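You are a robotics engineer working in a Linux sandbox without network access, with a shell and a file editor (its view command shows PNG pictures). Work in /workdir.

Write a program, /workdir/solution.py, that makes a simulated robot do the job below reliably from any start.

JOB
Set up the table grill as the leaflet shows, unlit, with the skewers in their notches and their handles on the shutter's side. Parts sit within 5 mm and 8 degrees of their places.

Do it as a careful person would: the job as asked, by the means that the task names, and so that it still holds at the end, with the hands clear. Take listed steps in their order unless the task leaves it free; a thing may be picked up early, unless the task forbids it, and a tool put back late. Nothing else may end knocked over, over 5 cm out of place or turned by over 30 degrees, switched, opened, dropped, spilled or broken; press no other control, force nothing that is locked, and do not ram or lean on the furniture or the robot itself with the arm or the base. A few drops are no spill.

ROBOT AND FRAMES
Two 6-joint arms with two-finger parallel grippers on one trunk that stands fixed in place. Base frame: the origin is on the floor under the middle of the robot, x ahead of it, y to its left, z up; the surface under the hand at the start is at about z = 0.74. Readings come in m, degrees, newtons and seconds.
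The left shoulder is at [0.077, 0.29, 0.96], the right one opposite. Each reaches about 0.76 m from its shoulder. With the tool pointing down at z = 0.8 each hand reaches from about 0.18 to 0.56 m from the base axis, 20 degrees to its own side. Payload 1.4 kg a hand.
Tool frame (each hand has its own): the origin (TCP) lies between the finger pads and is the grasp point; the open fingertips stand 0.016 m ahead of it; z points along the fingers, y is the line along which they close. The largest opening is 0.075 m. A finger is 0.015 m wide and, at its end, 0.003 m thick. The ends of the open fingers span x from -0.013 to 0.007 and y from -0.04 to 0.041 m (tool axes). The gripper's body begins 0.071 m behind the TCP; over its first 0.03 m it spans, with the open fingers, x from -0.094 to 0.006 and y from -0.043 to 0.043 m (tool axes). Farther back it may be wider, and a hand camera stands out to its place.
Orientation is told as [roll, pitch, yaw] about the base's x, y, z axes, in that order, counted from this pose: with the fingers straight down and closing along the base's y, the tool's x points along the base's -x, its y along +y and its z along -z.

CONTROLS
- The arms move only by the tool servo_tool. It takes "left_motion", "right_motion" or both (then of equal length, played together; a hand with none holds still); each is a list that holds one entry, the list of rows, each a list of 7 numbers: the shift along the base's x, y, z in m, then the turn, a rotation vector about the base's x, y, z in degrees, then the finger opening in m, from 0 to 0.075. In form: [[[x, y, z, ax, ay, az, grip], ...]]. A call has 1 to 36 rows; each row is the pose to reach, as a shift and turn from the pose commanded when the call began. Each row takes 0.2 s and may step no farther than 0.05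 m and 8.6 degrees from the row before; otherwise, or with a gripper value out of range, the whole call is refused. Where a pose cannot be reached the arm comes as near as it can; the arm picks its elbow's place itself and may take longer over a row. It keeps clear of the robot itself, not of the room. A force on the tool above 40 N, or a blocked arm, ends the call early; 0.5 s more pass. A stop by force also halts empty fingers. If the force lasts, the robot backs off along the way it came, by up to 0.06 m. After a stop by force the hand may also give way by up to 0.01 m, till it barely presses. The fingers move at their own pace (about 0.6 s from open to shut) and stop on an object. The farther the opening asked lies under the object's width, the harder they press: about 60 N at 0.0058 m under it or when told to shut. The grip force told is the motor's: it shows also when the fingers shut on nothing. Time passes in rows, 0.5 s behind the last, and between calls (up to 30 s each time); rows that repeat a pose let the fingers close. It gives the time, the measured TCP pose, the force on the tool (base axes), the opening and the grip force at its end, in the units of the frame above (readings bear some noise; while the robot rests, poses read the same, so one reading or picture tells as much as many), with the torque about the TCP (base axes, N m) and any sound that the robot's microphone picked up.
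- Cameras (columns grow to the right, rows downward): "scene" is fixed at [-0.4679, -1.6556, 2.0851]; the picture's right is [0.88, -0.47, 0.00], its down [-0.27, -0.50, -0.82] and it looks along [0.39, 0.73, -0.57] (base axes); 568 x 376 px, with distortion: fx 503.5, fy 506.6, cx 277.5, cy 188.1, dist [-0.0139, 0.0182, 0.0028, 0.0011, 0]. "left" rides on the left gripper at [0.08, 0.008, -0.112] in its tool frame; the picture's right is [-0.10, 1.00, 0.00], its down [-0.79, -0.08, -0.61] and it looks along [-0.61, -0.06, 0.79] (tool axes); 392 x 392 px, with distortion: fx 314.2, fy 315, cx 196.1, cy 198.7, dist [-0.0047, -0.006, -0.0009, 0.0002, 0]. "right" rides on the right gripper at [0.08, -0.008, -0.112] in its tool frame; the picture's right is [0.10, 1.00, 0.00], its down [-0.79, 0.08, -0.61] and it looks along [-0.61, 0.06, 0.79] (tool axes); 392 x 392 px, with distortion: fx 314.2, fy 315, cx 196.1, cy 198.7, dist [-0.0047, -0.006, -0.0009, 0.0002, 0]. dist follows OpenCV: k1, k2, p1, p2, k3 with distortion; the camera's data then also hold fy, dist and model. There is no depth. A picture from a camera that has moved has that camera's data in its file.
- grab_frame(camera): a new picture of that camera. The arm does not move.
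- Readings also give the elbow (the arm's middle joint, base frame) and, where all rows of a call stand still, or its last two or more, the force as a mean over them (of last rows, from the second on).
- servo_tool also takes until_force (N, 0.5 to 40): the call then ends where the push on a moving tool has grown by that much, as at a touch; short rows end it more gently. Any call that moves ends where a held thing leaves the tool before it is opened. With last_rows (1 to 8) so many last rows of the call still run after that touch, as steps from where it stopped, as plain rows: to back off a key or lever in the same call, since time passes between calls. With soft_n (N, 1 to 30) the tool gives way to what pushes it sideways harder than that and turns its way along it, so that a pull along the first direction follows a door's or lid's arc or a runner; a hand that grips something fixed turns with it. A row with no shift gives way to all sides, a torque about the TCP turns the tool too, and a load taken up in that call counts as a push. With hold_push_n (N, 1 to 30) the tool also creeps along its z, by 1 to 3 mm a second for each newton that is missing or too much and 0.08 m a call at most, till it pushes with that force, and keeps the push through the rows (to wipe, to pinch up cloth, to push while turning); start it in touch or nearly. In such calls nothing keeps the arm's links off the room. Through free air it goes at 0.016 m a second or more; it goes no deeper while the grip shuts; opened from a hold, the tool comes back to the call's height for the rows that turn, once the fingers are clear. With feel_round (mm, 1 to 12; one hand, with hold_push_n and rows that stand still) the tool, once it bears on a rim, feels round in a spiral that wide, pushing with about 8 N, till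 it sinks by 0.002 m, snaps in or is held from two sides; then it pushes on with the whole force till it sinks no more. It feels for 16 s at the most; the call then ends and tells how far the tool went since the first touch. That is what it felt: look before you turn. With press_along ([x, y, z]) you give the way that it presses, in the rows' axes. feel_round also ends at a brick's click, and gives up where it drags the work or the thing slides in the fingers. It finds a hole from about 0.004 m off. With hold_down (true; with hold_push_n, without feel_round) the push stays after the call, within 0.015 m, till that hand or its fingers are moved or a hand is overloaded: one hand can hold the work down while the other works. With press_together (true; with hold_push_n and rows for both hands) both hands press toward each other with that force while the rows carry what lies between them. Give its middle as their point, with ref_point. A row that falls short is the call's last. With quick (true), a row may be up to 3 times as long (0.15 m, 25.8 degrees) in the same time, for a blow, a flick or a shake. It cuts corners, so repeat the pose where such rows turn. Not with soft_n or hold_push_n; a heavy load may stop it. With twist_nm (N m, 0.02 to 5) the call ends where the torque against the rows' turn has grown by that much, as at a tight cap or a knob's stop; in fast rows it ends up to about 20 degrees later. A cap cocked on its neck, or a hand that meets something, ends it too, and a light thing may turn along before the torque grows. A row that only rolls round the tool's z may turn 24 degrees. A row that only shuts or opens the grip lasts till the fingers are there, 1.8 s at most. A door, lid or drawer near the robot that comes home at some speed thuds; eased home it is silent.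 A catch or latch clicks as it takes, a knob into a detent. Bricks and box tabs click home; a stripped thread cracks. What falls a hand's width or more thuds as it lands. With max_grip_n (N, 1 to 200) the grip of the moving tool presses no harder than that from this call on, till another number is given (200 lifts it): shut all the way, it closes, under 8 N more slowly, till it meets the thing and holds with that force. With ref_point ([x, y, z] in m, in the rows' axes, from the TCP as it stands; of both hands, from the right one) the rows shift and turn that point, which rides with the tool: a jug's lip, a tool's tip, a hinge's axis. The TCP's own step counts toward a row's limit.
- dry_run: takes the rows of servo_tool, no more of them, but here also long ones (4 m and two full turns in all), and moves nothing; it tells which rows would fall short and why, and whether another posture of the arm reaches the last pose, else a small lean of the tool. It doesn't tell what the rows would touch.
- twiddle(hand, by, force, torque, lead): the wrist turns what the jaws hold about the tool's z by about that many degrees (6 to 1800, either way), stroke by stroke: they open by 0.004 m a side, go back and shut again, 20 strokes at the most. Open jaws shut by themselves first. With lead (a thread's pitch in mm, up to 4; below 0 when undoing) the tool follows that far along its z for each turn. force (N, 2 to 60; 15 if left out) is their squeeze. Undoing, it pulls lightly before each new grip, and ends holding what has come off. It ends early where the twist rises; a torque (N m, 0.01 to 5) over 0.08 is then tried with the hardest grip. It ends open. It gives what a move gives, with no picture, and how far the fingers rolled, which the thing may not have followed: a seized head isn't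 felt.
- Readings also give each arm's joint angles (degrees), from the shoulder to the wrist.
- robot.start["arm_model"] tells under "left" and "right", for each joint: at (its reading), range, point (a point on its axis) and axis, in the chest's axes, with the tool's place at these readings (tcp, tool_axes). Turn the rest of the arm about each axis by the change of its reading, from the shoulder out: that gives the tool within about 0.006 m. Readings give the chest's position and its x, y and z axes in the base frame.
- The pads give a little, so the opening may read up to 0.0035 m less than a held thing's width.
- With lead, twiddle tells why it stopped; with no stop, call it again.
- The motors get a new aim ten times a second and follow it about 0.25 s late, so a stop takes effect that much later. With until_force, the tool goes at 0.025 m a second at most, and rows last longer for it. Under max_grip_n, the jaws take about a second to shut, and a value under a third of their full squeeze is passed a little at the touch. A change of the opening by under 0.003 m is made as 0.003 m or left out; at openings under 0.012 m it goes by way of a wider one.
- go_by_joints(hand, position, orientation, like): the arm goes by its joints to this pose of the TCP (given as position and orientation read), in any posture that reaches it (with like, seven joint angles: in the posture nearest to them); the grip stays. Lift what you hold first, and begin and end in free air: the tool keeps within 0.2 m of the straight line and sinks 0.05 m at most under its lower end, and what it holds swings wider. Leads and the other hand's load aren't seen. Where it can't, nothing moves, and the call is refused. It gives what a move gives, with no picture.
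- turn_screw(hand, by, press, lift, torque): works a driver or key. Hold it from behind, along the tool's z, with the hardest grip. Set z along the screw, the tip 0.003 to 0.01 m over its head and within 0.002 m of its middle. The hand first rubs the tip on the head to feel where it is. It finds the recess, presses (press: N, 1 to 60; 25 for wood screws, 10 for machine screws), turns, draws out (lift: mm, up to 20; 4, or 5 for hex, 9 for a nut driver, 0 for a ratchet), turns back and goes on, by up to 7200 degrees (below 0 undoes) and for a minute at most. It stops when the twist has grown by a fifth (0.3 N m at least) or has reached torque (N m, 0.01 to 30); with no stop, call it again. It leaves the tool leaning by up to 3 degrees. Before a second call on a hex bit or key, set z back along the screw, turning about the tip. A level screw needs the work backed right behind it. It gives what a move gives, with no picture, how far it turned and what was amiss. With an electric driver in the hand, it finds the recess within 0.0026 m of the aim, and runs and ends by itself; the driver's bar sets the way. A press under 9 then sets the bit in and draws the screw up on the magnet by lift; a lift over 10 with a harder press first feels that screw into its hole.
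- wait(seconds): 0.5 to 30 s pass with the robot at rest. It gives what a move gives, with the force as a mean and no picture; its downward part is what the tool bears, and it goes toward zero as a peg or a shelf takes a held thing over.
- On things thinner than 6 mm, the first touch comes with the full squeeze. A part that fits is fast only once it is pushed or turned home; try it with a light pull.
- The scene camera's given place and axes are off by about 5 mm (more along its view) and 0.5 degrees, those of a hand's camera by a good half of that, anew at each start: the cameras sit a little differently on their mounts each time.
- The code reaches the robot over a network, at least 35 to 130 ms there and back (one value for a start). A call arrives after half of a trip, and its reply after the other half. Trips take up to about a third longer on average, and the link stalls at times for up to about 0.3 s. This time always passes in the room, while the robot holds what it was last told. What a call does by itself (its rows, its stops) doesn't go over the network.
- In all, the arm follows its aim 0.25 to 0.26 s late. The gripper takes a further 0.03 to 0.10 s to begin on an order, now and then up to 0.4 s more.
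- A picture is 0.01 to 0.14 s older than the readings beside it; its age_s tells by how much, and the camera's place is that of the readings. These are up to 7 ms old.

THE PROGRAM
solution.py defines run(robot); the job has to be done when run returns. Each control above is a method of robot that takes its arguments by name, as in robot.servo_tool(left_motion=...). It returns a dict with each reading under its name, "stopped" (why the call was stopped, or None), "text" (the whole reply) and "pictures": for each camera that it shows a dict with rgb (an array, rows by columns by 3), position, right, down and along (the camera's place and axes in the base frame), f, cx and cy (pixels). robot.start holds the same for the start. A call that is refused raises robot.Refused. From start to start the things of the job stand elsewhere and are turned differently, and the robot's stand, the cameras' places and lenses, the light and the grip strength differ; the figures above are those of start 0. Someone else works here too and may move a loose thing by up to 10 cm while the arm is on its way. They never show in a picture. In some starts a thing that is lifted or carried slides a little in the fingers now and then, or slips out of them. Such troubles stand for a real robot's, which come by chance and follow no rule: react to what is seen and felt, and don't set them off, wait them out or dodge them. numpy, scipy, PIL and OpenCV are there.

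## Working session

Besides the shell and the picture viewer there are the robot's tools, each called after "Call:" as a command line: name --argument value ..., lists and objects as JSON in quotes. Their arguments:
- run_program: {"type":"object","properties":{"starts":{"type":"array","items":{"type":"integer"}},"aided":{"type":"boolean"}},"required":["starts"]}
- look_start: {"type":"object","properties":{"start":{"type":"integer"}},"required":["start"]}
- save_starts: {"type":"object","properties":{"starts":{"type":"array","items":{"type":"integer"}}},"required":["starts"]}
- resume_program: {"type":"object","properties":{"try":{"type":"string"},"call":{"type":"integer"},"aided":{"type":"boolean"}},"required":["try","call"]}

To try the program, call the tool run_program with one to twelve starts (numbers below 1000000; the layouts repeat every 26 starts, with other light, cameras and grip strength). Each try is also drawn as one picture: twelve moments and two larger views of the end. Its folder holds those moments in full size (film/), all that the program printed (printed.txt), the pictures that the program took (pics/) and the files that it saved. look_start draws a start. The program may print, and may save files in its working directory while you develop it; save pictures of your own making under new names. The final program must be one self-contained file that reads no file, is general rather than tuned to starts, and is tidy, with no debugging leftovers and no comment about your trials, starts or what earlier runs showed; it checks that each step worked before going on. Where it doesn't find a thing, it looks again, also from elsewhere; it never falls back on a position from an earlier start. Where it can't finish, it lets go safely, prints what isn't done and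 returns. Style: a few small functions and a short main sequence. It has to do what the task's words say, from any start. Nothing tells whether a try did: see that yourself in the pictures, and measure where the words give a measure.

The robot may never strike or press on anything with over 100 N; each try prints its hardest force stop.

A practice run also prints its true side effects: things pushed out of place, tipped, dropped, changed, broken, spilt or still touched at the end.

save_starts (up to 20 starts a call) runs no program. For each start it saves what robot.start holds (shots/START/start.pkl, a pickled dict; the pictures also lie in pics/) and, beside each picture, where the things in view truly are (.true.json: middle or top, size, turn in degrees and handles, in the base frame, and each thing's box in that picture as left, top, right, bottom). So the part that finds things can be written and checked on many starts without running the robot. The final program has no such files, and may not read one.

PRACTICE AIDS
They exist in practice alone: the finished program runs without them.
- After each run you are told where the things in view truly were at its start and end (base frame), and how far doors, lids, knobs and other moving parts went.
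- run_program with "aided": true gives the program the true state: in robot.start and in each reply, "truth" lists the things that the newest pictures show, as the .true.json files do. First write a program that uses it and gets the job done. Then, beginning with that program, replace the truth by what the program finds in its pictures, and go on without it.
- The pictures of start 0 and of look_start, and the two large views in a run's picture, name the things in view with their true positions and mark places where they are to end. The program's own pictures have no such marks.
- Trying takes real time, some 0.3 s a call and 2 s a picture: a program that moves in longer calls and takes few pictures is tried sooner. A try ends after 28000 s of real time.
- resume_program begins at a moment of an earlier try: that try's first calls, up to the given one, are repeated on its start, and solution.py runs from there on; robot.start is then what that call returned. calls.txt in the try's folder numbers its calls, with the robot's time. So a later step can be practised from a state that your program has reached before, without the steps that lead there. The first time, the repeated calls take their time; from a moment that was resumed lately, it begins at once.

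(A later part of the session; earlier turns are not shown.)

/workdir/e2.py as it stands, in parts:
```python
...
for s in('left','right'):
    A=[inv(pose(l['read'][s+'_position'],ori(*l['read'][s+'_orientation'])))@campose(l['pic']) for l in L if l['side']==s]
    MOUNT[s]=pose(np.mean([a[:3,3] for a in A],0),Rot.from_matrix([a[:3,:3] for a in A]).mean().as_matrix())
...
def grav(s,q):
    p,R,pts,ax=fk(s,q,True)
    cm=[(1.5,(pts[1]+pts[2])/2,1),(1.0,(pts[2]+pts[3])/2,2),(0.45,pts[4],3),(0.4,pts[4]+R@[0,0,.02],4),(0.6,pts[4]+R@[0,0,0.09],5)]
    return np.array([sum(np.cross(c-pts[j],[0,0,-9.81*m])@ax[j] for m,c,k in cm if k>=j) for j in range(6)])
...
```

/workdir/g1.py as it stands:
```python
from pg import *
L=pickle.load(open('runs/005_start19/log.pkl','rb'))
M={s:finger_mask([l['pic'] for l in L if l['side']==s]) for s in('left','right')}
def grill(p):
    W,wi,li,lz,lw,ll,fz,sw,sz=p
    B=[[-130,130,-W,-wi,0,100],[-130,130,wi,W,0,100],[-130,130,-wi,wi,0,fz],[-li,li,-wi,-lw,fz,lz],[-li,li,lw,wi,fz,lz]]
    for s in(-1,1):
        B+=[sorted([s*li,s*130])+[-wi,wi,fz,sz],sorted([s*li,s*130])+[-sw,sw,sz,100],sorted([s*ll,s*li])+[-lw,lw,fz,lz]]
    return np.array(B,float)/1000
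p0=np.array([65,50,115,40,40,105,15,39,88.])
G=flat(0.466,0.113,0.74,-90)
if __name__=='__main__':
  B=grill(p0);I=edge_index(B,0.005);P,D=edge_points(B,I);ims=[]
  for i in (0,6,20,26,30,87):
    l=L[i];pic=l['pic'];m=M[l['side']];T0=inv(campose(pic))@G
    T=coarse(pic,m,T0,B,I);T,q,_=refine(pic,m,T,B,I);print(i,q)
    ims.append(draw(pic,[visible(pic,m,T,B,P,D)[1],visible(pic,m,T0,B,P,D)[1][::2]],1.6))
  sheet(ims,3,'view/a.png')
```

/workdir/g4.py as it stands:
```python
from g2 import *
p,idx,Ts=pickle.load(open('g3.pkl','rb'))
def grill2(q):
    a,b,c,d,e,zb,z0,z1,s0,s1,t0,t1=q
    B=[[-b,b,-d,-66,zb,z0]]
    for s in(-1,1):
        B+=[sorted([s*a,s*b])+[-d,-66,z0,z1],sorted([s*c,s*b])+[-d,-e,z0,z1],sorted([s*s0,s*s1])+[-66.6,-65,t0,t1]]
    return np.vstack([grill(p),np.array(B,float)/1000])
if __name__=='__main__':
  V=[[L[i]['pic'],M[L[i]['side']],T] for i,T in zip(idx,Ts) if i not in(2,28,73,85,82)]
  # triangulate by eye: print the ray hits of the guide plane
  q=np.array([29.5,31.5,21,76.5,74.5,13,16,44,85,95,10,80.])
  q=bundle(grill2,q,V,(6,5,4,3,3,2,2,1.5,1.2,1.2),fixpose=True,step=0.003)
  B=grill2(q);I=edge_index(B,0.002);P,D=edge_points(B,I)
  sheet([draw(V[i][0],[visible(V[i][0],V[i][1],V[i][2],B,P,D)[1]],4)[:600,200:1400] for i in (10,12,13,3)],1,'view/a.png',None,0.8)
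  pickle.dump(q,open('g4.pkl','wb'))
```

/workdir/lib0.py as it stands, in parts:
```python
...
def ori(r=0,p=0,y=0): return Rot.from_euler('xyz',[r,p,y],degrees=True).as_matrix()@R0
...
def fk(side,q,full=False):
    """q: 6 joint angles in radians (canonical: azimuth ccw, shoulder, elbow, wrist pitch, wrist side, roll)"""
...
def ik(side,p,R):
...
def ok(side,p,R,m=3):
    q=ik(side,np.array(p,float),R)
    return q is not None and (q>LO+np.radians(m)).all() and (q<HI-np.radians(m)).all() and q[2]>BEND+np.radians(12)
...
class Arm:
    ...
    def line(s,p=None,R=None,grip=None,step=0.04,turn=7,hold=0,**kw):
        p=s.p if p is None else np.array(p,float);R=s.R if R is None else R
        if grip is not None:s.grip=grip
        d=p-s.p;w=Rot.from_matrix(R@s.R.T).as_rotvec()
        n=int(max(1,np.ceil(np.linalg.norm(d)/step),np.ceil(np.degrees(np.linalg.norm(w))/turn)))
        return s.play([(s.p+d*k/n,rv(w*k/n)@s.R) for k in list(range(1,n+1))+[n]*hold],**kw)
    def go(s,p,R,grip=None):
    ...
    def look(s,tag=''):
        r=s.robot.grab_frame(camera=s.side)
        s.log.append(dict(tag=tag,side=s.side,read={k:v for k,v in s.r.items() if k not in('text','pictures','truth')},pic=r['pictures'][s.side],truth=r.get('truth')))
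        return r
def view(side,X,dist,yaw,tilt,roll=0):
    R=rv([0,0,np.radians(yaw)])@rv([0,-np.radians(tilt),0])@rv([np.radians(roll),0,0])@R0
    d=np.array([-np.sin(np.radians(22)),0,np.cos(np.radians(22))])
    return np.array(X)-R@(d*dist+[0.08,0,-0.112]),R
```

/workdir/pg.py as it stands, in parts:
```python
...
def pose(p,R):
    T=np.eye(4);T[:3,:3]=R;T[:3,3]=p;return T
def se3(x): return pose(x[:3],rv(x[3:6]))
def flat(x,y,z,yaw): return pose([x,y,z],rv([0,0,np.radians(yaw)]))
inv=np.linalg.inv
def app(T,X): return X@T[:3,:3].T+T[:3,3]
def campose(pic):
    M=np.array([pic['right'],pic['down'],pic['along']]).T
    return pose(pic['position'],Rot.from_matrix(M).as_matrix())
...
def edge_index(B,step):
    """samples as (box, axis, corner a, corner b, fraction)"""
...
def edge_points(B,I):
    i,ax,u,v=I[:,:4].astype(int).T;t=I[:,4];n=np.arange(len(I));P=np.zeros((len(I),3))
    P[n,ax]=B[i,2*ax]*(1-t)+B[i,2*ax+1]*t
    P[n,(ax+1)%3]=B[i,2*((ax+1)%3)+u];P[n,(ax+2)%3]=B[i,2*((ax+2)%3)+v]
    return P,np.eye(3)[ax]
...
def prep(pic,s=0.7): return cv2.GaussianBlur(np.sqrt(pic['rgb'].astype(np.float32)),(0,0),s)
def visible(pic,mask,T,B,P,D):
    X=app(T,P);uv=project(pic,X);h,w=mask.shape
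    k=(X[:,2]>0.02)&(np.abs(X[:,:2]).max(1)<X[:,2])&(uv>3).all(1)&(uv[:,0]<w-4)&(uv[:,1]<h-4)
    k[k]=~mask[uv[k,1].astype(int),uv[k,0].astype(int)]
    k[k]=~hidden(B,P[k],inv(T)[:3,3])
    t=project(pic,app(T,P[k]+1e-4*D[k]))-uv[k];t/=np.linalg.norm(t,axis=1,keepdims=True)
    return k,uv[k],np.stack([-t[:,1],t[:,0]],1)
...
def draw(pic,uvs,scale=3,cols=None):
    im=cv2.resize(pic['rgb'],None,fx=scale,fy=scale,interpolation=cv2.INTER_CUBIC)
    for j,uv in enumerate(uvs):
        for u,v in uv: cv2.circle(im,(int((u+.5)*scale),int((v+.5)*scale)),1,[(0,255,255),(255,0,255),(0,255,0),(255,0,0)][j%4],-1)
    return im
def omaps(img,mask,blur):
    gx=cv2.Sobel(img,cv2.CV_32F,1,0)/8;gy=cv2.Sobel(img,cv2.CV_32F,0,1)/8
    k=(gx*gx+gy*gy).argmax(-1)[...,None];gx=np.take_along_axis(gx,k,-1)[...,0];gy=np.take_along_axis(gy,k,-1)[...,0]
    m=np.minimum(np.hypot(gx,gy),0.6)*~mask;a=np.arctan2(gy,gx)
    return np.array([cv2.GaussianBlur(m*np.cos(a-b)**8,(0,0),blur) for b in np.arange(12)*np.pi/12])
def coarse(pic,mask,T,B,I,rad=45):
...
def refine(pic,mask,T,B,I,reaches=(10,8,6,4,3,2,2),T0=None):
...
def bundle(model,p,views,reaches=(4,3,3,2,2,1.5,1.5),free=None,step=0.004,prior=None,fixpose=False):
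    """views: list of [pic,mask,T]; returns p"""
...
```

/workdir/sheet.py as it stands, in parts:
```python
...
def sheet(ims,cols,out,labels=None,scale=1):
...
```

```bash
cd /workdir; cat > p1.py <<'E'
from g1 import *
CAL={'left':[0.65,0.24,0.24,0.61,0.78,-1.38,-1.19,2.56,-0.63,-0.4,-0.18,0.05],'right':[-0.92,1.02,-0.4,0.64,-2.45,-3.57,1.39,1.56,-0.54,-0.45,0.55,-0.5]}
MOUNT={}
for s in('left','right'):
    A=[inv(pose(l['read'][s+'_position'],ori(*l['read'][s+'_orientation'])))@campose(l['pic']) for l in L if l['side']==s]
    MOUNT[s]=pose(np.mean([a[:3,3] for a in A],0),Rot.from_matrix([a[:3,:3] for a in A]).mean().as_matrix())
def cam(l):
    s=l['side'];T=campose(l['pic'])@inv(MOUNT[s]);y=np.array(CAL[s]);q=ik(s,T[:3,3],T[:3,:3])
    return pose(*fk(s,q+np.radians(y[:6])))@MOUNT[s]@se3(np.r_[y[6:9]*1e-3,np.radians(y[9:12])])
def mm(B):return np.array(B,float)/1000
def rail(p):
    w,n,z,pitch=p;e=[-130]+[k*pitch+s*n for k in range(-2,3) for s in(-1,1)]+[130]
    return mm([[-130,130,-w,w,0,z]]+[[a,b,-w,w,z,24] for a,b in zip(e[::2],e[1::2])])
def grate(p):
    t,a,b,s,pitch,tx,ty,H,W=p;e=[-55]+[k*pitch+d*s for k in range(-3,4) for d in(-1,1)]+[55]
    return mm([[-55,55,-a,a,0,t],[-55,55,b,W,0,t],[-55,55,-W,-b,0,t],[-tx,tx,-ty,ty,t,H]]+[[u,v,-b,b,0,t] for u,v in zip(e[::2],e[1::2])])
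def pan(p):
    t,h,r,tx,ty,H,W=p
    return mm([[-100,100,-W,W,0,t],[-100,100,W-r,W,t,h],[-100,100,-W,r-W,t,h],[-100,r-100,-W,W,t,h],[100-r,100,-W,W,t,h],[-tx,tx,-ty,ty,t,H]])
def shutter(p):
    sx,sy,t,H,x,hz=p
    return mm([[-x,x,-t,t,4,H],[-36,36,-16,16,0,4],[-36,36,sy,16,4,hz],[-36,36,-16,-sy,4,hz],[-36,-sx,-16,16,4,hz],[sx,36,-16,16,4,hz]])
def job(model,p,poses,ids,step=0.002):
    B=model(p);I=edge_index(B,step*2);V=[]
    for i in ids:
      for W in poses:
        l=L[i];m=M[l['side']];T=inv(cam(l))@W;P,D=edge_points(B,I)
        if visible(l['pic'],m,T,B,P,D)[0].mean()<0.25:continue
        T=coarse(l['pic'],m,T,B,I,6) if 0 else T
        T,q,_=refine(l['pic'],m,T,B,I,(5,4,3,2));print(i,round(q,2),end='; ')
        if q>.45:V.append([l['pic'],m,T])
    print();p=bundle(model,p,V,(3,3,2,2,1.5,1.5,1.2),step=step)
    B=model(p);I=edge_index(B,step);P,D=edge_points(B,I);ims=[]
    for v in V[-3:]:
        uv=visible(*v,B,P,D)[1];c=(uv.mean(0)*3).astype(int);im=Image.fromarray(draw(v[0],[uv],3)).crop((c[0]-300,c[1]-225,c[0]+300,c[1]+225));ims.append(im)
    return ims
if __name__=='__main__':
  ims=job(rail,[4.5,3,16,42],[flat(.234,.175,.74,78),flat(.296,.113,.74,-90)],range(54,60))
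  ims+=job(grate,[5,10,40,3,14,15,3,24,48.5],[flat(.333,-.11,.74,-97),flat(.46,-.098,.74,-88)],range(90,107))
  ims+=job(pan,[2,8,2,15,3,24,38],[flat(.569,-.15,.74,91)],range(101,107))
  ims+=job(shutter,[29,4,3,49,28,16],[flat(.251,.405,.74,-87)],range(48,54))
  sheet(ims,3,'view/a.png')
E
python3 p1.py | grep -v '^[23]'
```

```text
54 0.47; 54 0.56; 55 0.35; 55 0.34; 56 0.54; 56 0.34; 57 0.44; 57 0.54; 58 0.65; 58 0.28; 59 0.28; 59 0.48; 
1.5 [ 4.59  2.84 16.04 42.38] med 0.28
1.5 [ 4.61  2.82 16.16 42.42] med 0.28
1.2 [ 4.64  2.82 16.21 42.41] med 0.23
sd [0.03 0.06 0.2  0.07]
90 0.36; 91 0.73; 92 0.84; 93 0.85; 94 0.85; 95 0.91; 95 0.81; 96 0.77; 100 0.65; 104 0.52; 105 0.54; 106 0.82; 
1.5 [ 5.4   9.25 39.92  2.9  14.08 15.39  3.49 23.39 48.18] med 0.27
1.5 [ 5.38  9.24 39.91  2.9  14.08 15.38  3.52 23.35 48.17] med 0.25
1.2 [ 5.38  9.23 39.9   2.91 14.08 15.34  3.54 23.38 48.16] med 0.23
sd [0.03 0.02 0.03 0.01 0.01 0.04 0.02 0.08 0.03]
101 0.5; 102 0.7; 103 0.7; 104 0.77; 105 0.75; 106 0.77; 
1.5 [ 1.    6.42  1.56 15.77  2.93 20.48 37.3 ] med 0.33
1.5 [ 1.1   6.39  1.55 15.72  2.91 20.34 37.31] med 0.32
1.2 [ 1.13  6.38  1.55 15.66  2.9  20.28 37.32] med 0.28
sd [0.06 0.05 0.02 0.08 0.03 0.1  0.04]
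48 0.49; 49 0.55; 50 0.29; 51 0.36; 52 0.41; 53 0.41; 
1.5 [28.58  5.42  2.98 52.36 28.56 22.27] med 0.39
1.5 [28.57  5.45  2.98 52.97 28.57 22.96] med 0.34
1.2 [28.36  5.46  2.91 53.44 28.47 22.03] med 0.24
sd [0.2  0.05 0.04 0.77 0.12 0.73]
```

View /workdir/view/a.png

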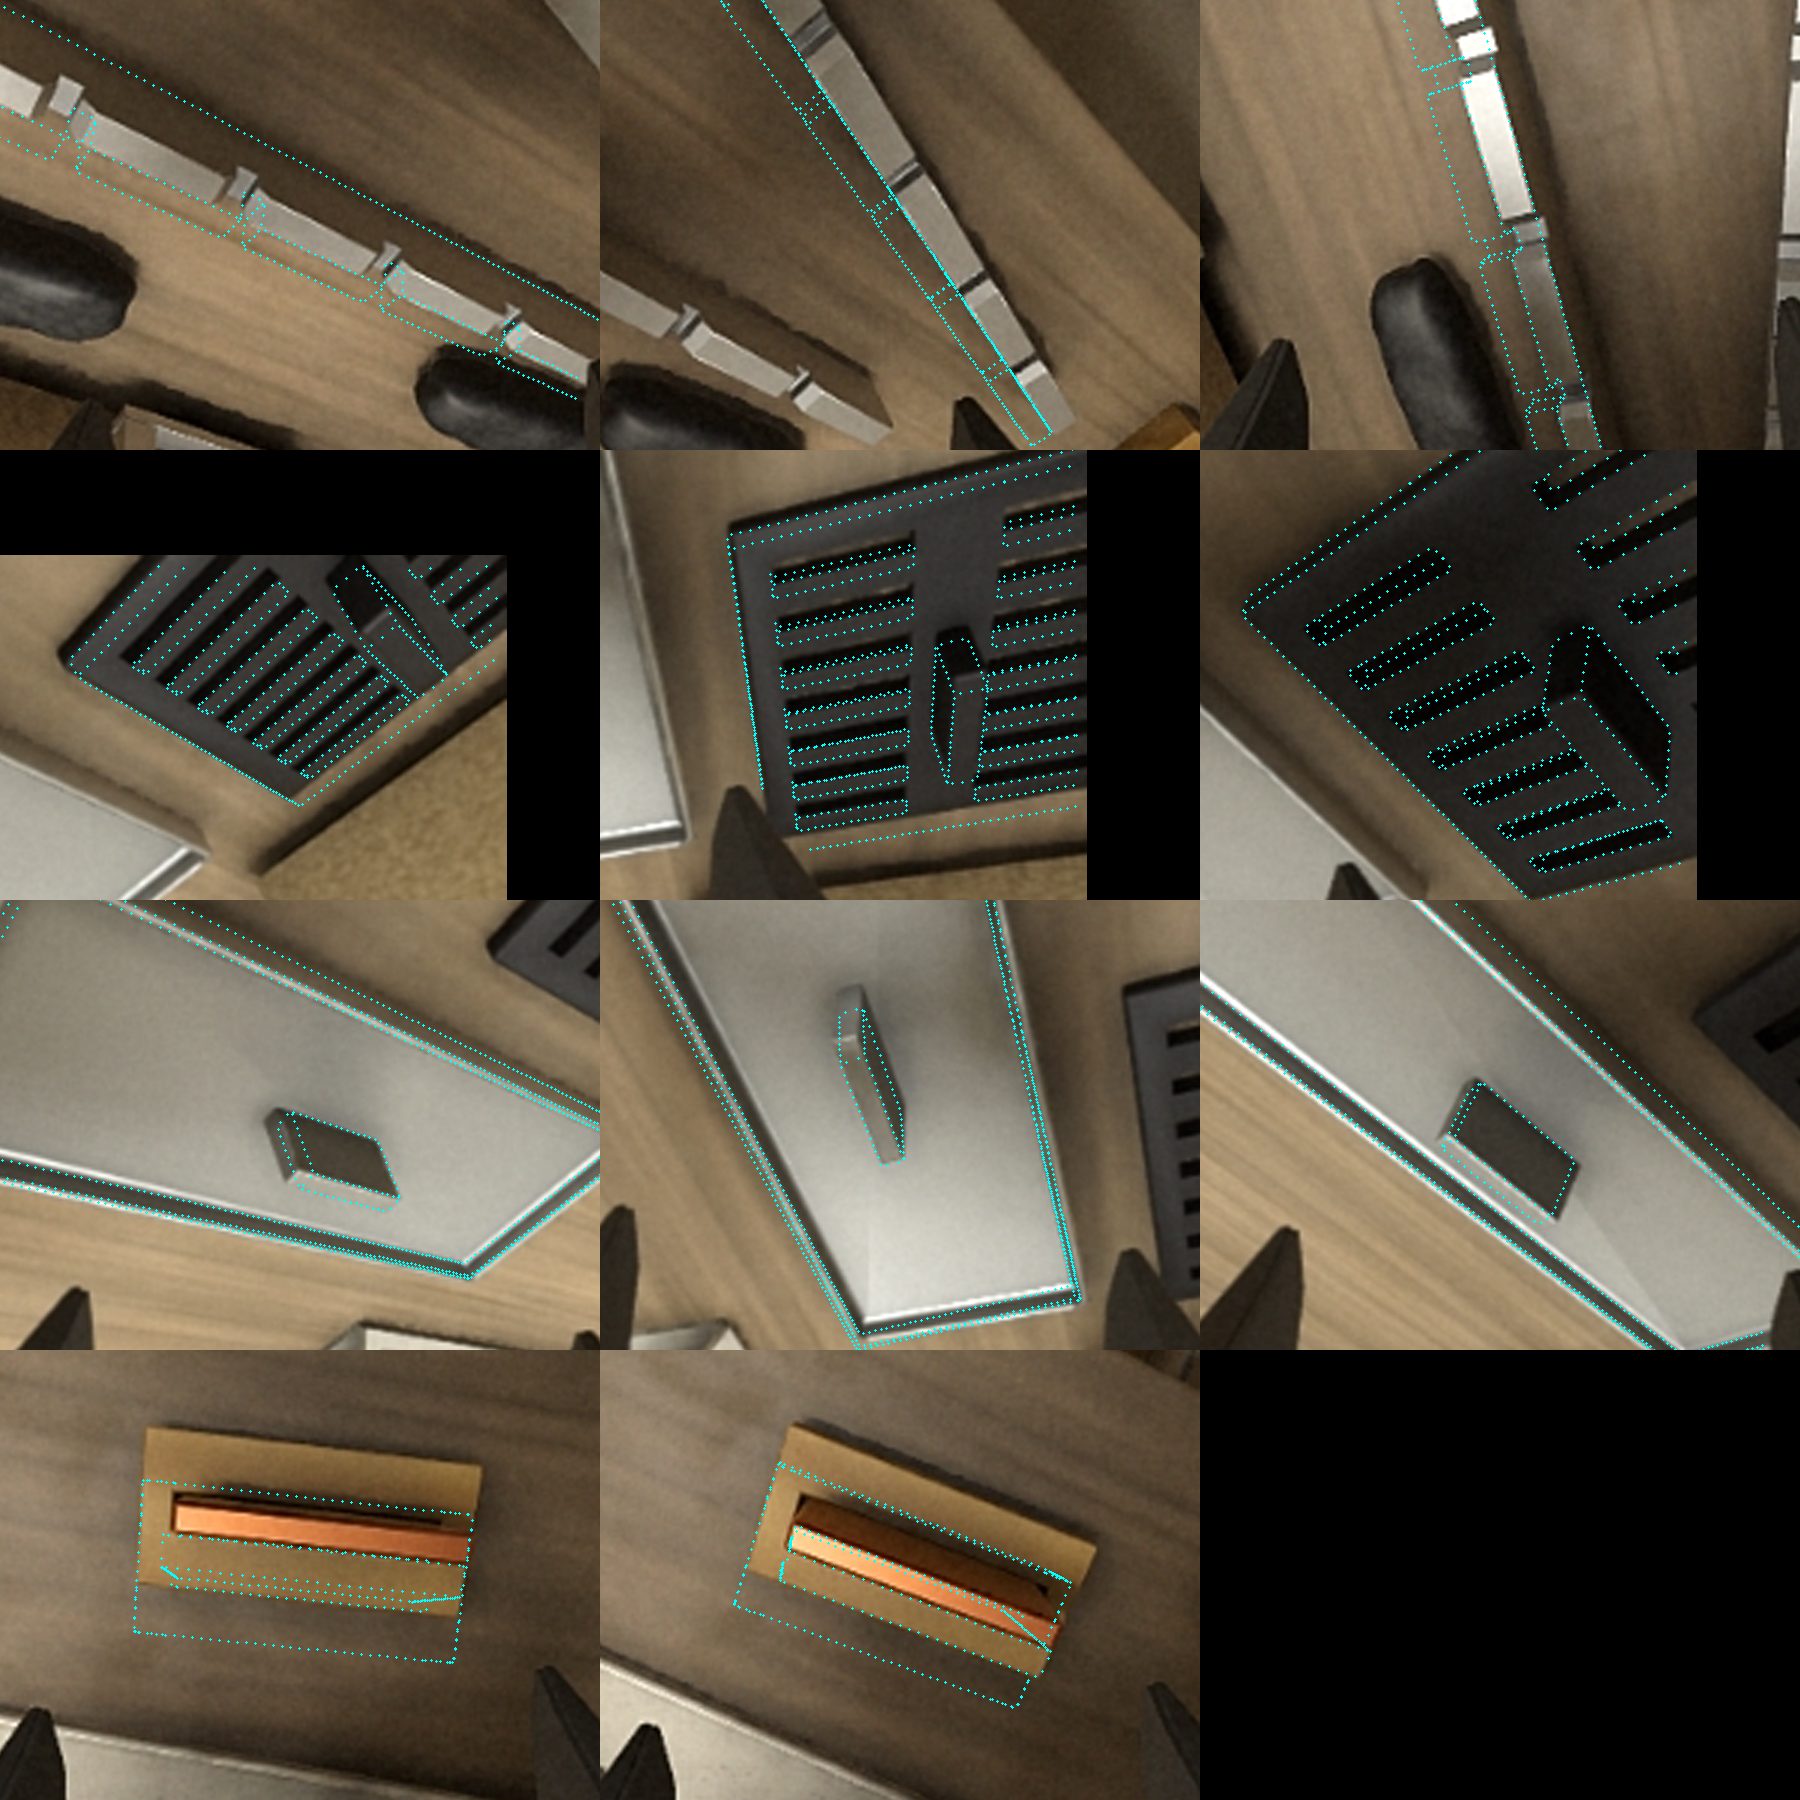

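```bash
cd /workdir; cat > p2.py <<'E'
from p1 import *
def coarse2(pic,mask,T,B,I,rad=28):
    P,D=edge_points(B,I);Mm=omaps(prep(pic,.8),mask,1.2);best=(-1,)
    Mm=np.pad(Mm,((0,0),(rad+2,rad+2),(rad+2,rad+2)))
    for roll in (-1.5,0,1.5):
      for dz in(-.005,0,.005):
        T1=se3([0,0,dz,0,0,np.radians(roll)])@T
        k,uv,n=visible(pic,mask,T1,B,P,D)
        if k.sum()<20:continue
        b=np.round(np.arctan2(n[:,1],n[:,0])/(np.pi/12)).astype(int)%12;u=np.round(uv).astype(int)+2
        S=sum(Mm[bb,y:y+2*rad+1,x:x+2*rad+1] for bb,(x,y) in zip(b,u))/k.sum()
        j=np.unravel_index(S.argmax(),S.shape);z=app(T1,P[k])[:,2].mean()
        if S.max()>best[0]:best=(S.max(),se3([(j[1]-rad)/314*z,(j[0]-rad)/314*z,0,0,0,0])@T1)
    return best[-1] if len(best)>1 else T
OUT=[]
def job(model,p,poses,ids,step=0.002,free=None):
    B=model(p);I=edge_index(B,step*2);V=[];meta=[]
    for i in ids:
      for W in poses:
        l=L[i];m=M[l['side']];T=inv(cam(l))@W;P,D=edge_points(B,I)
        if visible(l['pic'],m,T,B,P,D)[0].mean()<0.25:continue
        T=coarse2(l['pic'],m,T,B,I)
        T,q,_=refine(l['pic'],m,T,B,I,(3,2,2))
        if q>.45:V.append([l['pic'],m,T]);meta.append((i,W,q))
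    p=bundle(model,p,V,(3,3,2,2,1.5,1.5,1.2),step=step,free=free)
    B=model(p);I=edge_index(B,step);P,D=edge_points(B,I);ims=[]
    for v,(i,W,q) in zip(V,meta):
        E=cam(L[i])@v[2];d=E[:3,3]-cam(L[i])[:3,3];h=cam(L[i])[:3,3]+d*(W[2,3]-cam(L[i])[2,3])/d[2]
        T,q,H=refine(*v,B,I,(1.5,));OUT.append((i,W,T,H,q,model.__name__))
        print(i,model.__name__,round(q,2),'err',(E[:3,3]-W[:3,3])*1e3,'on plane',(h-W[:3,3])[:2]*1e3,np.degrees(Rot.from_matrix(E[:3,:3]@W[:3,:3].T).as_rotvec()))
    for v in V[-3:]:
        uv=visible(*v,B,P,D)[1];c=(uv.mean(0)*3).astype(int);im=Image.fromarray(draw(v[0],[uv],3)).crop((c[0]-300,c[1]-190,c[0]+300,c[1]+190));ims.append(im)
    return ims
if __name__=='__main__':
  ims=job(rail,[4.5,3,16,42],[flat(.234,.175,.74,78),flat(.296,.113,.74,-90)],range(54,60))
  ims+=job(grate,[5.5,9,40,3,14,16,3.5,24,48.5],[flat(.333,-.11,.74,-97),flat(.46,-.098,.74,-88)],range(91,107))
  ims+=job(pan,[2,8,2,17,3,24,38],[flat(.569,-.15,.74,91)],range(101,107),free=range(5))
  ims+=job(shutter,[29,4,3,49,28,16],[flat(.251,.405,.74,-87)],range(48,54))
  sheet(ims,3,'view/a.png');pickle.dump(OUT,open('p2.pkl','wb'))
E
python3 p2.py | grep -v '^[23] \[\|^1.5'
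```

```text
1.2 [ 4.42  2.59 17.47 42.53] med 0.19
sd [0.01 0.02 0.09 0.04]
54 rail 0.78 err [-6.62  0.69  1.76] on plane [-6.9   0.45] [0.52 0.44 0.13]
54 rail 0.94 err [-4.35 -2.91 -4.79] on plane [-4.77 -1.09] [-0.73 -3.86  0.39]
55 rail 0.89 err [-5.18 -1.92  1.78] on plane [-4.95 -2.07] [-0.22  0.19  0.  ]
55 rail 0.79 err [-6.71 -2.42 -1.49] on plane [-7.25 -1.93] [0.01 6.49 0.25]
56 rail 0.96 err [-4.71 -0.87  0.49] on plane [-4.63 -0.63] [-1.81 -1.62 -0.07]
56 rail 0.85 err [-11.35  -4.49   7.59] on plane [-8.29 -2.96] [-2.8   5.99 -1.19]
57 rail 0.92 err [-6.11 -2.66  1.91] on plane [-5.58 -1.02] [-0.11  1.01 -0.06]
57 rail 0.75 err [-5.07 -1.8   0.73] on plane [-4.66 -1.38] [-0.09 -0.67  0.14]
58 rail 0.97 err [-6.19  0.    2.49] on plane [-5.85  1.93] [-0.99  0.53  0.02]
58 rail 0.78 err [-4.89  0.45 -1.41] on plane [-5.49 -0.21] [1.26 0.02 0.84]
59 rail 0.98 err [-6.88 -2.07 -3.61] on plane [-6.81 -3.17] [1.91 3.22 0.12]
59 rail 0.84 err [-3.63 -0.77 -3.54] on plane [-4.5  -0.97] [1.73 0.01 0.98]
1.2 [ 5.28  9.19 40.04  2.88 14.1  15.56  3.61 23.2  48.32] med 0.23
sd [0.02 0.02 0.03 0.01 0.   0.04 0.02 0.08 0.03]
91 grate 0.93 err [-4.43  0.16  1.02] on plane [-4.46  0.51] [-0.3   0.54  0.09]
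92 grate 0.93 err [-2.94  0.69  0.3 ] on plane [-2.9   0.69] [0.36 1.55 0.35]
93 grate 0.93 err [-1.63  2.43 -0.13] on plane [-1.66  2.33] [0.2  0.79 0.31]
94 grate 0.95 err [-1.76  0.99 -0.54] on plane [-1.96  0.45] [0.24 0.72 0.01]
95 grate 0.94 err [-1.72  1.48 -1.36] on plane [-2.75  1.69] [-0.21  0.78  0.28]
95 grate 0.94 err [-1.23  2.81 -2.82] on plane [-5.    3.05] [-0.05  1.02  0.53]
96 grate 0.91 err [-1.48 -1.03 -4.44] on plane [-7.75 -2.45] [-0.27  0.97  0.26]
100 grate 0.99 err [-6.4  -0.55 -2.25] on plane [-6.96 -1.88] [-0.31  1.1   0.59]
104 grate 0.91 err [-1.56 -1.79 -4.55] on plane [-1.81 -8.16] [-0.25  0.6   0.3 ]
106 grate 0.89 err [-1.63 -0.09 -2.62] on plane [-2.71 -2.12] [-0.45  0.63  0.45]
1.2 [ 3.22  9.95  1.76 17.85  2.63 24.   38.  ] med 0.33
sd [0.05 0.05 0.02 0.04 0.04]
101 pan 0.93 err [-2.24 -0.67 -3.94] on plane [-4.36  0.42] [-0.07  1.65  0.91]
102 pan 0.93 err [-2.4   0.2  -6.38] on plane [-4.6  -0.29] [0.4  1.47 0.95]
103 pan 0.87 err [-2.03 -0.08 -3.61] on plane [-4.58 -1.21] [-0.22  1.1   0.84]
104 pan 0.76 err [-1.81 -2.46 -5.75] on plane [-6.08 -8.55] [-0.4  -0.44  0.15]
106 pan 0.71 err [-0.37 -0.3  -3.68] on plane [-4.36 -1.97] [-0.64 -0.72 -0.  ]
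1.2 [29.44  4.27  2.94 50.05 27.54 16.02] med 0.22
sd [0.07 0.02 0.02 0.25 0.04 0.15]
48 shutter 0.91 err [-8.4   1.88 -0.19] on plane [-8.4   1.86] [ 1.97 -0.23  0.07]
49 shutter 0.88 err [-8.12  0.71  0.17] on plane [-8.1   0.73] [1.68 0.67 0.02]
50 shutter 0.86 err [-9.12 -1.57 -0.04] on plane [-9.13 -1.54] [-0.49  0.56  0.26]
51 shutter 0.92 err [-8.3  -0.28 -0.09] on plane [-8.28 -0.27] [-0.44  0.91 -0.1 ]
52 shutter 0.84 err [-7.81 -0.31  0.2 ] on plane [-7.78 -0.25] [ 0.72  0.49 -0.06]
53 shutter 0.94 err [-7.36  2.81 -0.79] on plane [-7.39  2.26] [1.5  0.72 0.33]
```

View /workdir/view/a.png

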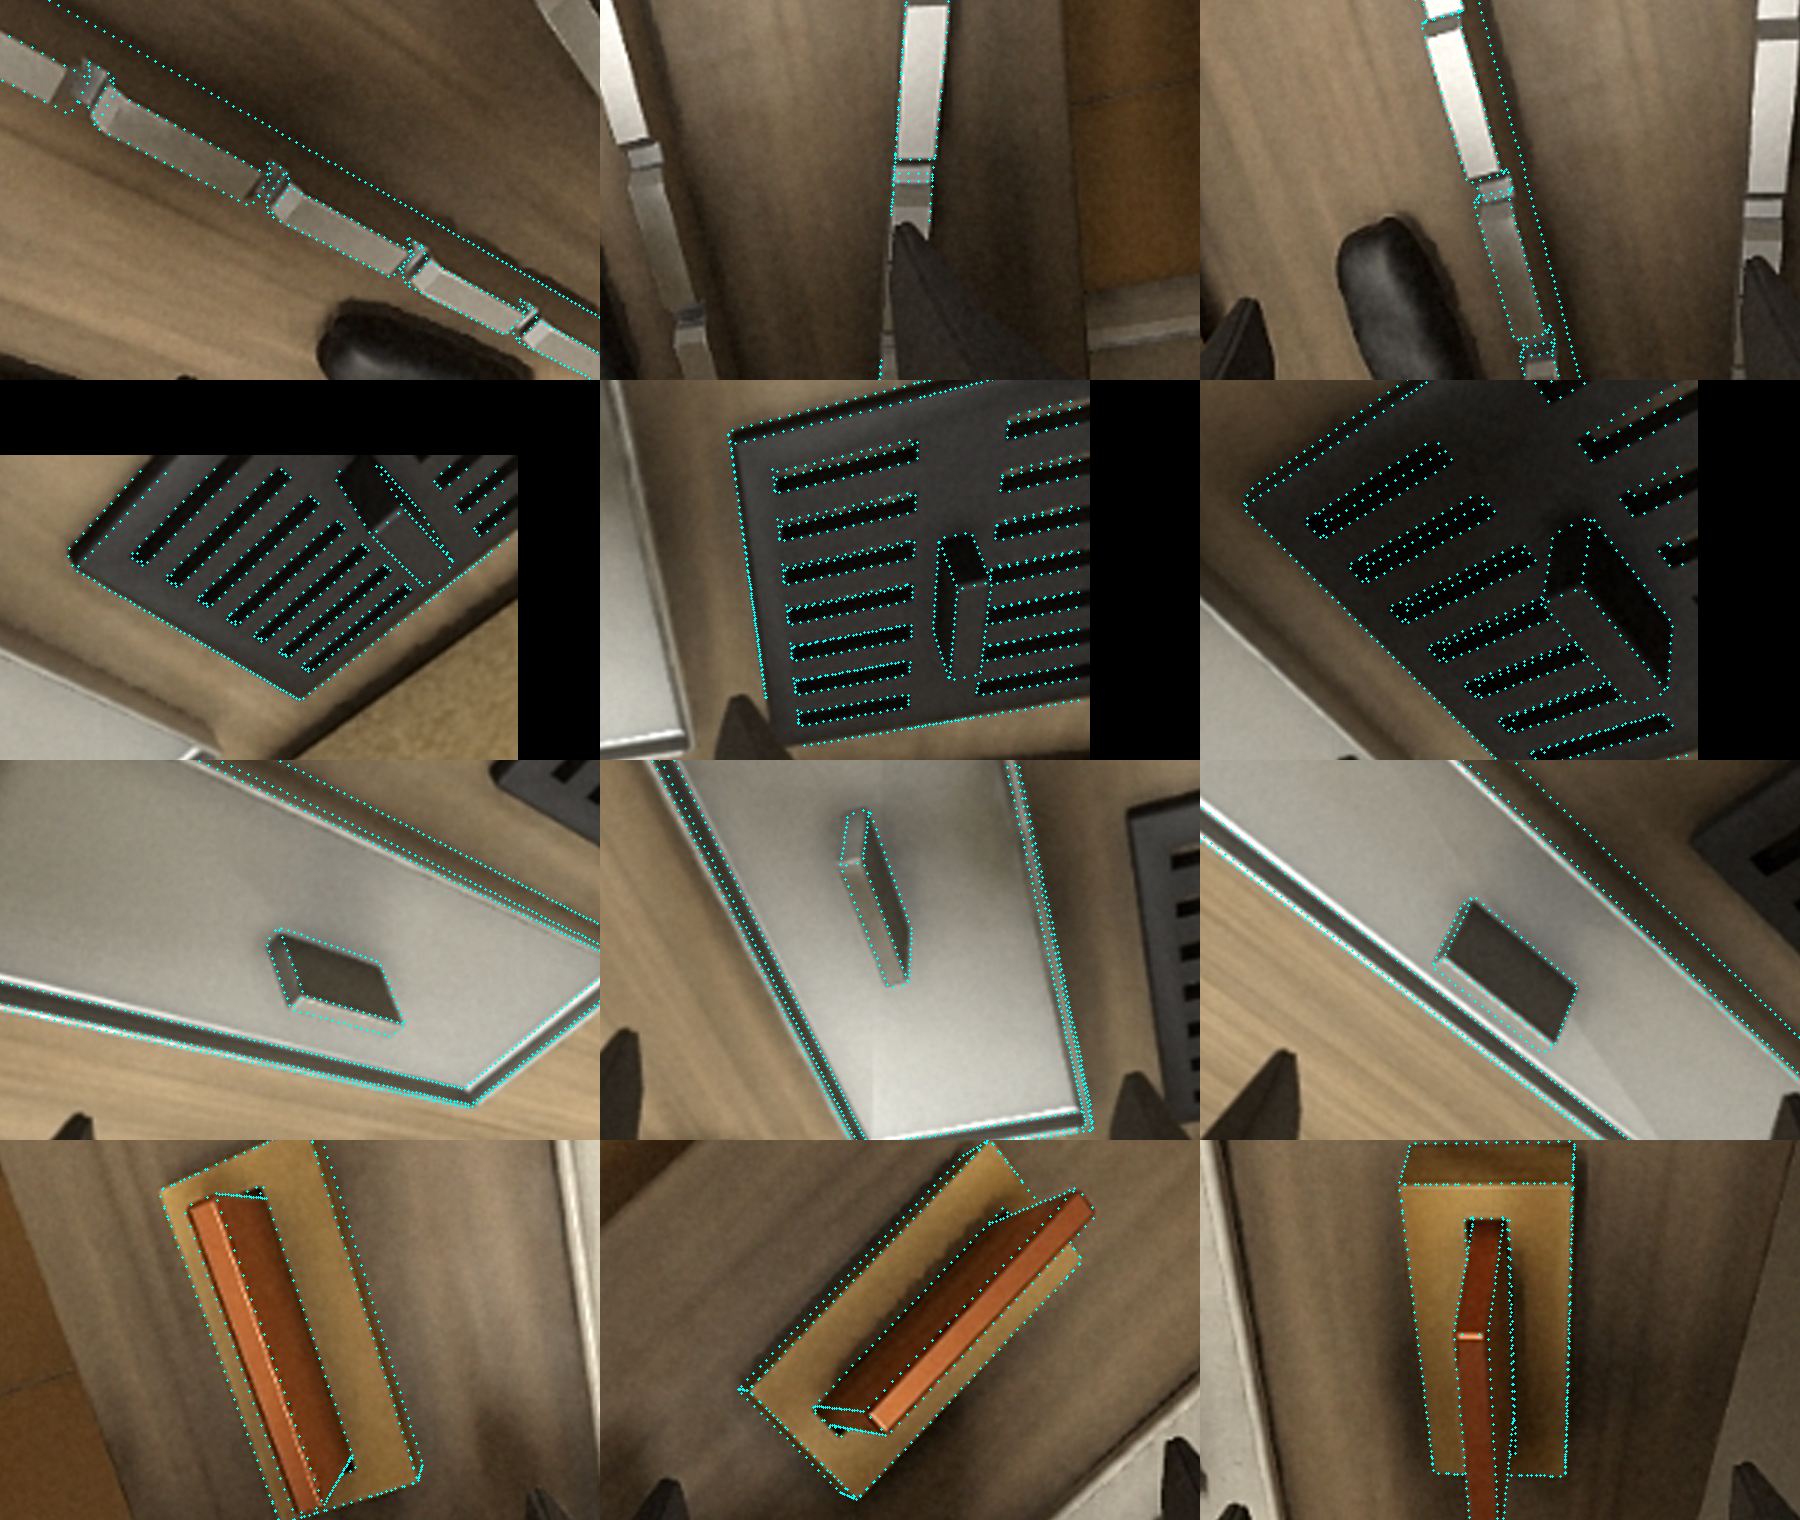

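```bash
cd /workdir; sed -i 's/^for side in(.left.,.right.):$/if __name__=="__main__":\n for side in("left","right"):/; s/^  for m in(..,.g.,.b.,.s./   for m in("","g","b","s"/' e2.py; tail -3 e2.py; cat > e3.py <<'E'
from e2 import *
G=flat(0.465,0.113,0.74,-90)
D2=[(i,s,q,T,W,G) for i,s,q,T,W in data]
for i,W,T,H,q,name in pickle.load(open('p2.pkl','rb')):
    if name=='pan':continue
    C=inv(H+np.eye(6))*6+np.diag([2e-4**2]*3+[1e-3**2]*3)
    D2.append((i,L[i]['side'],Q[i],T,np.linalg.cholesky(inv(C)).T,W))
GR={d[0]:grav(d[1],d[2]) for d in D2}
def fit(mode,side):
    def res(x,raw=False):
        out=[];y=x
        for i,s,q,T,W,G in D2:
            if s!=side:continue
            dq=np.radians(y[:6]);
            if 'g' in mode:dq=dq+np.radians(y[12:18])*GR[i]
            if 'b' in mode and i>0 and L[i-1]['side']==s:dq=dq+np.radians(y[18:24])*np.sign(q-Q[i-1])
            if 'l' in mode:dq=dq+np.radians(y[30:36])*np.tanh(GR[i]/0.05)
            if 's' in mode:dq=dq+y[24:30]*0.01*(q-np.radians([0,25,85,55,0,0]))
            C=pose(*fk(s,q+dq))@MOUNT[s]@se3(np.r_[y[6:9]*1e-3,np.radians(y[9:12])])
            if 'p' in mode:C=se3(np.r_[y[36:39]*1e-3,0,0,0])@C
            if 't' in mode:
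                o=pose([.06,.3 if s=='left' else -.3,.96],np.eye(3));C=o@se3(np.r_[0,0,0,np.radians(y[39:41]),0])@inv(o)@C
            E=inv(C)@G@inv(T);e=np.r_[E[:3,3],cv2.Rodrigues(E[:3,:3])[0].ravel()]
            if raw: out.append(np.r_[(app(E,T[:3,3])-T[:3,3])*1e3,np.degrees(e[3:])])
            else: out.append(W@e)
        if raw:return np.array(out)
        return np.r_[np.concatenate(out),(y/np.r_[[3]*6,[3]*3,[1]*3,[1]*6,[1]*6,[3]*6,[1]*6,[10]*3,[2]*2])]
    x=np.zeros(41)
    for it in range(4):
        r=res(x);J=np.stack([(res(x+e*1e-3)-r)/1e-3 for e in np.eye(41)],1);w=1/np.sqrt(1+(r/(4 if it else 100))**2);x-=np.linalg.lstsq(J*w[:,None],r*w,rcond=None)[0]
    e=res(x,True);print(side,mode,'cost',round((res(x)**2).sum()),'n',len(e)*6,'med',np.median(np.abs(e),0)*1.48)
    y=x;print('   off',y[:6],'cam',y[6:12],*[(m,y[k:k+6].round(2).tolist()) for m,k in(('g',12),('b',18),('s',24),('l',30),('p',36)) if m in mode])
for side in('left','right'):
  for m in('','g','s','p','pt','pg','pgb','pgbsl'):fit(m,side)
E
python3 e3.py
```

```text
if __name__=="__main__":
 for side in("left","right"):
   for m in("","g","b","s",'l','gb','gbs','gbsl'):fit(m,side)
left  cost 6728 n 336 med [1.03 1.   1.22 0.25 0.23 0.2 ]
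   off [ 0.77  0.61 -0.32  0.73  0.68 -0.81] cam [-0.79  2.88 -0.27 -0.33 -0.3  -0.08]
left g cost 4096 n 336 med [0.79 1.02 0.89 0.29 0.23 0.2 ]
   off [ 0.78  0.31 -1.76  0.79  0.75 -0.78] cam [-0.76  2.22  0.57 -0.35 -0.24 -0.04] ('g', [-0.0, 0.02, 0.28, 0.21, 0.02, 0.0])
left s cost 3839 n 336 med [0.99 0.81 1.14 0.4  0.23 0.3 ]
   off [ 0.5   0.85  0.01  0.24  0.71 -0.8 ] cam [-0.65  4.22 -2.6  -0.44 -0.25 -0.09] ('s', [-1.11, -1.79, -1.37, -1.02, 0.14, -0.04])
left p cost 3185 n 336 med [0.82 0.83 1.   0.33 0.3  0.28]
   off [ 0.14 -0.03 -0.32  1.5   0.69 -1.42] cam [-1.1   3.88 -2.15 -0.45 -0.17  0.02] ('p', [5.24, 2.72, -5.89, 0.0, 0.0])
left pt cost 2083 n 336 med [0.85 0.7  0.96 0.26 0.2  0.22]
   off [ 0.17  1.6  -0.57  1.29  0.92 -1.48] cam [-0.8   5.38 -2.27 -0.2  -0.23 -0.12] ('p', [2.98, 3.43, -6.75, -0.11, -1.44])
left pg cost 2353 n 336 med [0.74 0.87 0.81 0.35 0.23 0.31]
   off [ 0.2  -1.45  0.45  1.26  0.7  -1.29] cam [-0.84  3.66 -1.82 -0.42 -0.19 -0.05] ('g', [0.0, 0.1, -0.01, 0.32, 0.36, -0.0]) ('p', [7.1, 1.43, -5.95, 0.0, 0.0])
left pgb cost 2066 n 336 med [0.83 0.64 0.76 0.34 0.24 0.28]
   off [ 0.19 -1.31  0.42  1.2   0.69 -1.3 ] cam [-0.89  3.32 -1.83 -0.45 -0.19 -0.04] ('g', [-0.0, 0.1, -0.02, 0.37, 0.23, -0.0]) ('b', [-0.05, -0.06, -0.02, -0.03, -0.04, -0.01]) ('p', [6.83, 1.54, -5.29, 0.0, 0.0])
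left pgbsl cost 1909 n 336 med [0.9  0.63 0.58 0.32 0.26 0.31]
   off [ 0.27 -1.11  0.76  1.24  0.73 -1.3 ] cam [-0.87  3.72 -2.06 -0.43 -0.19 -0.04] ('g', [0.0, 0.06, -0.06, 0.12, 1.77, 0.0]) ('b', [-0.06, -0.05, -0.01, -0.02, -0.04, -0.03]) ('s', [0.35, -0.01, -0.49, -0.74, 2.36, 0.04]) ('l', [-0.0, -0.12, 0.08, 0.06, 0.14, -0.0]) ('p', [7.47, 1.45, -6.09, 0.0, 0.0])
right  cost 3258 n 228 med [1.1  1.1  0.89 0.35 0.26 0.21]
   off [-0.78  1.   -0.43  0.72 -2.26 -3.39] cam [ 1.05  1.53 -0.89 -0.47  0.56 -0.35]
right g cost 2882 n 228 med [1.03 1.06 0.7  0.38 0.21 0.17]
   off [-0.82  0.46 -0.84  0.58 -2.31 -3.4 ] cam [ 1.19  0.57  0.53 -0.46  0.55 -0.4 ] ('g', [-0.0, 0.02, 0.12, 0.34, 0.53, 0.0])
right s cost 3040 n 228 med [1.1  1.28 0.74 0.43 0.17 0.22]
   off [-0.73  0.87 -0.06  0.3  -2.29 -3.39] cam [ 1.05  2.15 -0.88 -0.41  0.56 -0.35] ('s', [-0.17, -0.78, -0.86, -0.74, -0.1, -0.13])
right p cost 2586 n 228 med [0.95 1.1  0.97 0.53 0.27 0.27]
   off [-0.43  0.67 -0.39  0.98 -2.3  -3.06] cam [ 1.24  2.25 -1.54 -0.48  0.51 -0.4 ] ('p', [3.41, -1.74, -3.18, 0.0, 0.0])
right pt cost 1537 n 228 med [0.53 0.82 0.74 0.13 0.22 0.15]
   off [-0.58  1.   -0.2   0.69 -2.73 -3.  ] cam [ 0.79  3.25 -1.82 -0.38  0.53 -0.24] ('p', [1.94, -0.74, -3.19, -0.41, -0.84])
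right pg cost 2462 n 228 med [0.95 1.08 0.96 0.49 0.26 0.27]
   off [-0.49 -0.09 -0.17  0.49 -2.33 -3.11] cam [ 1.31  0.24  0.69 -0.52  0.52 -0.42] ('g', [0.0, 0.04, 0.07, 0.39, 0.86, 0.0]) ('p', [3.36, -1.38, -0.32, 0.0, 0.0])
right pgb cost 1870 n 228 med [0.94 1.18 0.75 0.35 0.25 0.25]
   off [-0.39 -0.55  0.65  0.41 -2.23 -3.08] cam [ 1.06  1.09 -0.43 -0.48  0.5  -0.35] ('g', [-0.0, 0.09, -0.09, 0.51, 0.4, 0.0]) ('b', [-0.03, -0.09, 0.01, 0.01, -0.11, -0.13]) ('p', [3.82, -1.04, -1.5, 0.0, 0.0])
right pgbsl cost 1600 n 228 med [0.87 0.86 0.69 0.37 0.22 0.3 ]
   off [-0.58 -0.73  1.36 -0.51 -2.22 -3.02] cam [ 1.15  0.04  0.76 -0.4   0.51 -0.37] ('g', [-0.0, 0.08, -0.08, 0.08, 0.22, -0.0]) ('b', [-0.05, -0.07, 0.02, -0.02, -0.11, -0.12]) ('s', [0.49, -0.48, -0.5, -0.06, -1.94, -0.04]) ('l', [0.0, -0.08, 0.15, 0.46, -0.3, -0.0]) ('p', [4.6, -0.95, 1.81, 0.0, 0.0])
```

```bash
cd /workdir; cat > l1.py <<'E'
from p1 import *
p,idx,Ts=pickle.load(open('g3.pkl','rb'))
G=flat(0.465,0.113,0.74,-90)
C={i:G@inv(T) for i,T in zip(idx,Ts) if i not in(2,28,73,85,82)}
sift=cv2.SIFT_create(contrastThreshold=0.02);F={}
for i in C:
    g=cv2.resize(cv2.cvtColor(L[i]['pic']['rgb'],cv2.COLOR_RGB2GRAY),None,fx=2,fy=2,interpolation=cv2.INTER_CUBIC)
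    k,d=sift.detectAndCompute(g,cv2.resize((~M[L[i]['side']]).astype(np.uint8),None,fx=2,fy=2));F[i]=((np.array([x.pt for x in k])-.5)/2,d)
bf=cv2.BFMatcher();pts=[]
def rays(i,uv):
    p=L[i]['pic'];d=np.c_[(uv[:,0]-p['cx'])/p['f'],(uv[:,1]-p['cy'])/p['fy'],np.ones(len(uv))]@C[i][:3,:3].T;return d/np.linalg.norm(d,axis=1,keepdims=True)
ids=list(C)
for a in ids:
  for b in ids:
    if b<=a or b>a+8:continue
    m=[x for x,y in bf.knnMatch(F[a][1],F[b][1],k=2) if x.distance<0.7*y.distance]
    if len(m)<5:continue
    A=rays(a,F[a][0][[x.queryIdx for x in m]]);Bq=rays(b,F[b][0][[x.trainIdx for x in m]])
    for u,v in zip(A,Bq):
        if u@v>np.cos(0.2):continue
        t=np.linalg.lstsq(np.c_[u,-v],C[b][:3,3]-C[a][:3,3],rcond=None)[0];X=C[a][:3,3]+t[0]*u;Y=C[b][:3,3]+t[1]*v
        if np.linalg.norm(X-Y)<.002 and X[0]>.64 and X[2]>.75 and X[0]<.9:pts.append((X+Y)/2)
pts=np.array(pts);print(len(pts))
r=least_squares(lambda x:pts[:,0]-(x[0]+x[1]*(pts[:,1]-.113)+x[2]*(pts[:,2]-.74)),[.66,0,.5],loss='cauchy',f_scale=.003);print(r.x*1000,np.degrees(np.arctan(r.x[2])),np.percentile(pts,[2,98],axis=0))
E
python3 l1.py
```

```text
7856
[641.55  12.78 581.91] 30.19546783352385 [[ 0.65 -0.    0.76]
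 [ 0.73  0.3   0.89]]
```

```bash
cd /workdir; cat lib0.py > solution.py; cat >> solution.py <<'E'
def run(robot):
    log=[]
    L=Arm(robot,'left',log);Rr=Arm(robot,'right',log)
    Rr.go([0.3,-0.35,1.0],ori())
    L.go([0.45,0.3,1.05],ori(0,-30,0))
    for y,s in ((0.32,0.25),(0.21,0.25),(0.32,0.165),(0.30,0.175),(0.21,0.165),(0.11,0.165),(0.10,0.25),(0.06,0.075),(0.04,0.075),(0.08,0.085),(0.27,0.075)):
        X=[0.6416+0.5*s,y,0.74+0.866*s];done=False
        for dist in (0.185,0.2,0.22,0.25):
            for tilt,yaw in ((38,0),(45,-10),(50,-15),(55,-20)):
                p,R=view('left',X,dist,yaw,tilt)
                if not done and ok('left',p,R,2) and (p+R@[0.08,0,-0.112])[2]>0.88:
                    L.go(p,R);L.look('leaf');done=True;print(dist,tilt)
    L.go([0.45,0.2,1.05],ori(0,-20,0))
    X=np.array([0.40,0.12,1.0])
    L.go(X,ori())
    Rr.go([0.33,-0.25,1.03],ori(0,0,40))
    Rr.go(*view('right',X+[0.02,0,0.05],0.33,80,62))
    for grip in (0.075,0.02):
      for yaw in (-10,-55,-100,35,80) if grip>0.05 else (80,-10):
        L.go(X+[0.02,0,0]-ori(0,0,yaw)@[-0.02,0,0],ori(0,0,yaw),grip);r=Rr.look('grip');log[-1]['read'].update({k:v for k,v in L.r.items() if k.startswith('left')})
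    Rr.go([0.33,-0.25,1.03],ori(0,0,40))
    L.go([0.33,0.113,0.95],ori(0,-45,0),0.075)
    for g in (0.075,0.06,0.045,0.03,0.015,0.0):
        L.line(grip=g);L.look('open')
    L.line([0.36,0.113,0.815])
    r=L.line([0.40,0.113,0.815],step=0.004,until_force=18)
    print([t for t in L.look('push')['truth'] if 'grill' in t['name']])
    L.line([0.34,0.113,0.85])
    print([t for t in L.look('push')['truth'] if 'grill' in t['name']])
    pickle.dump(log,open('log.pkl','wb'))
E
```

```text
(no output)
```

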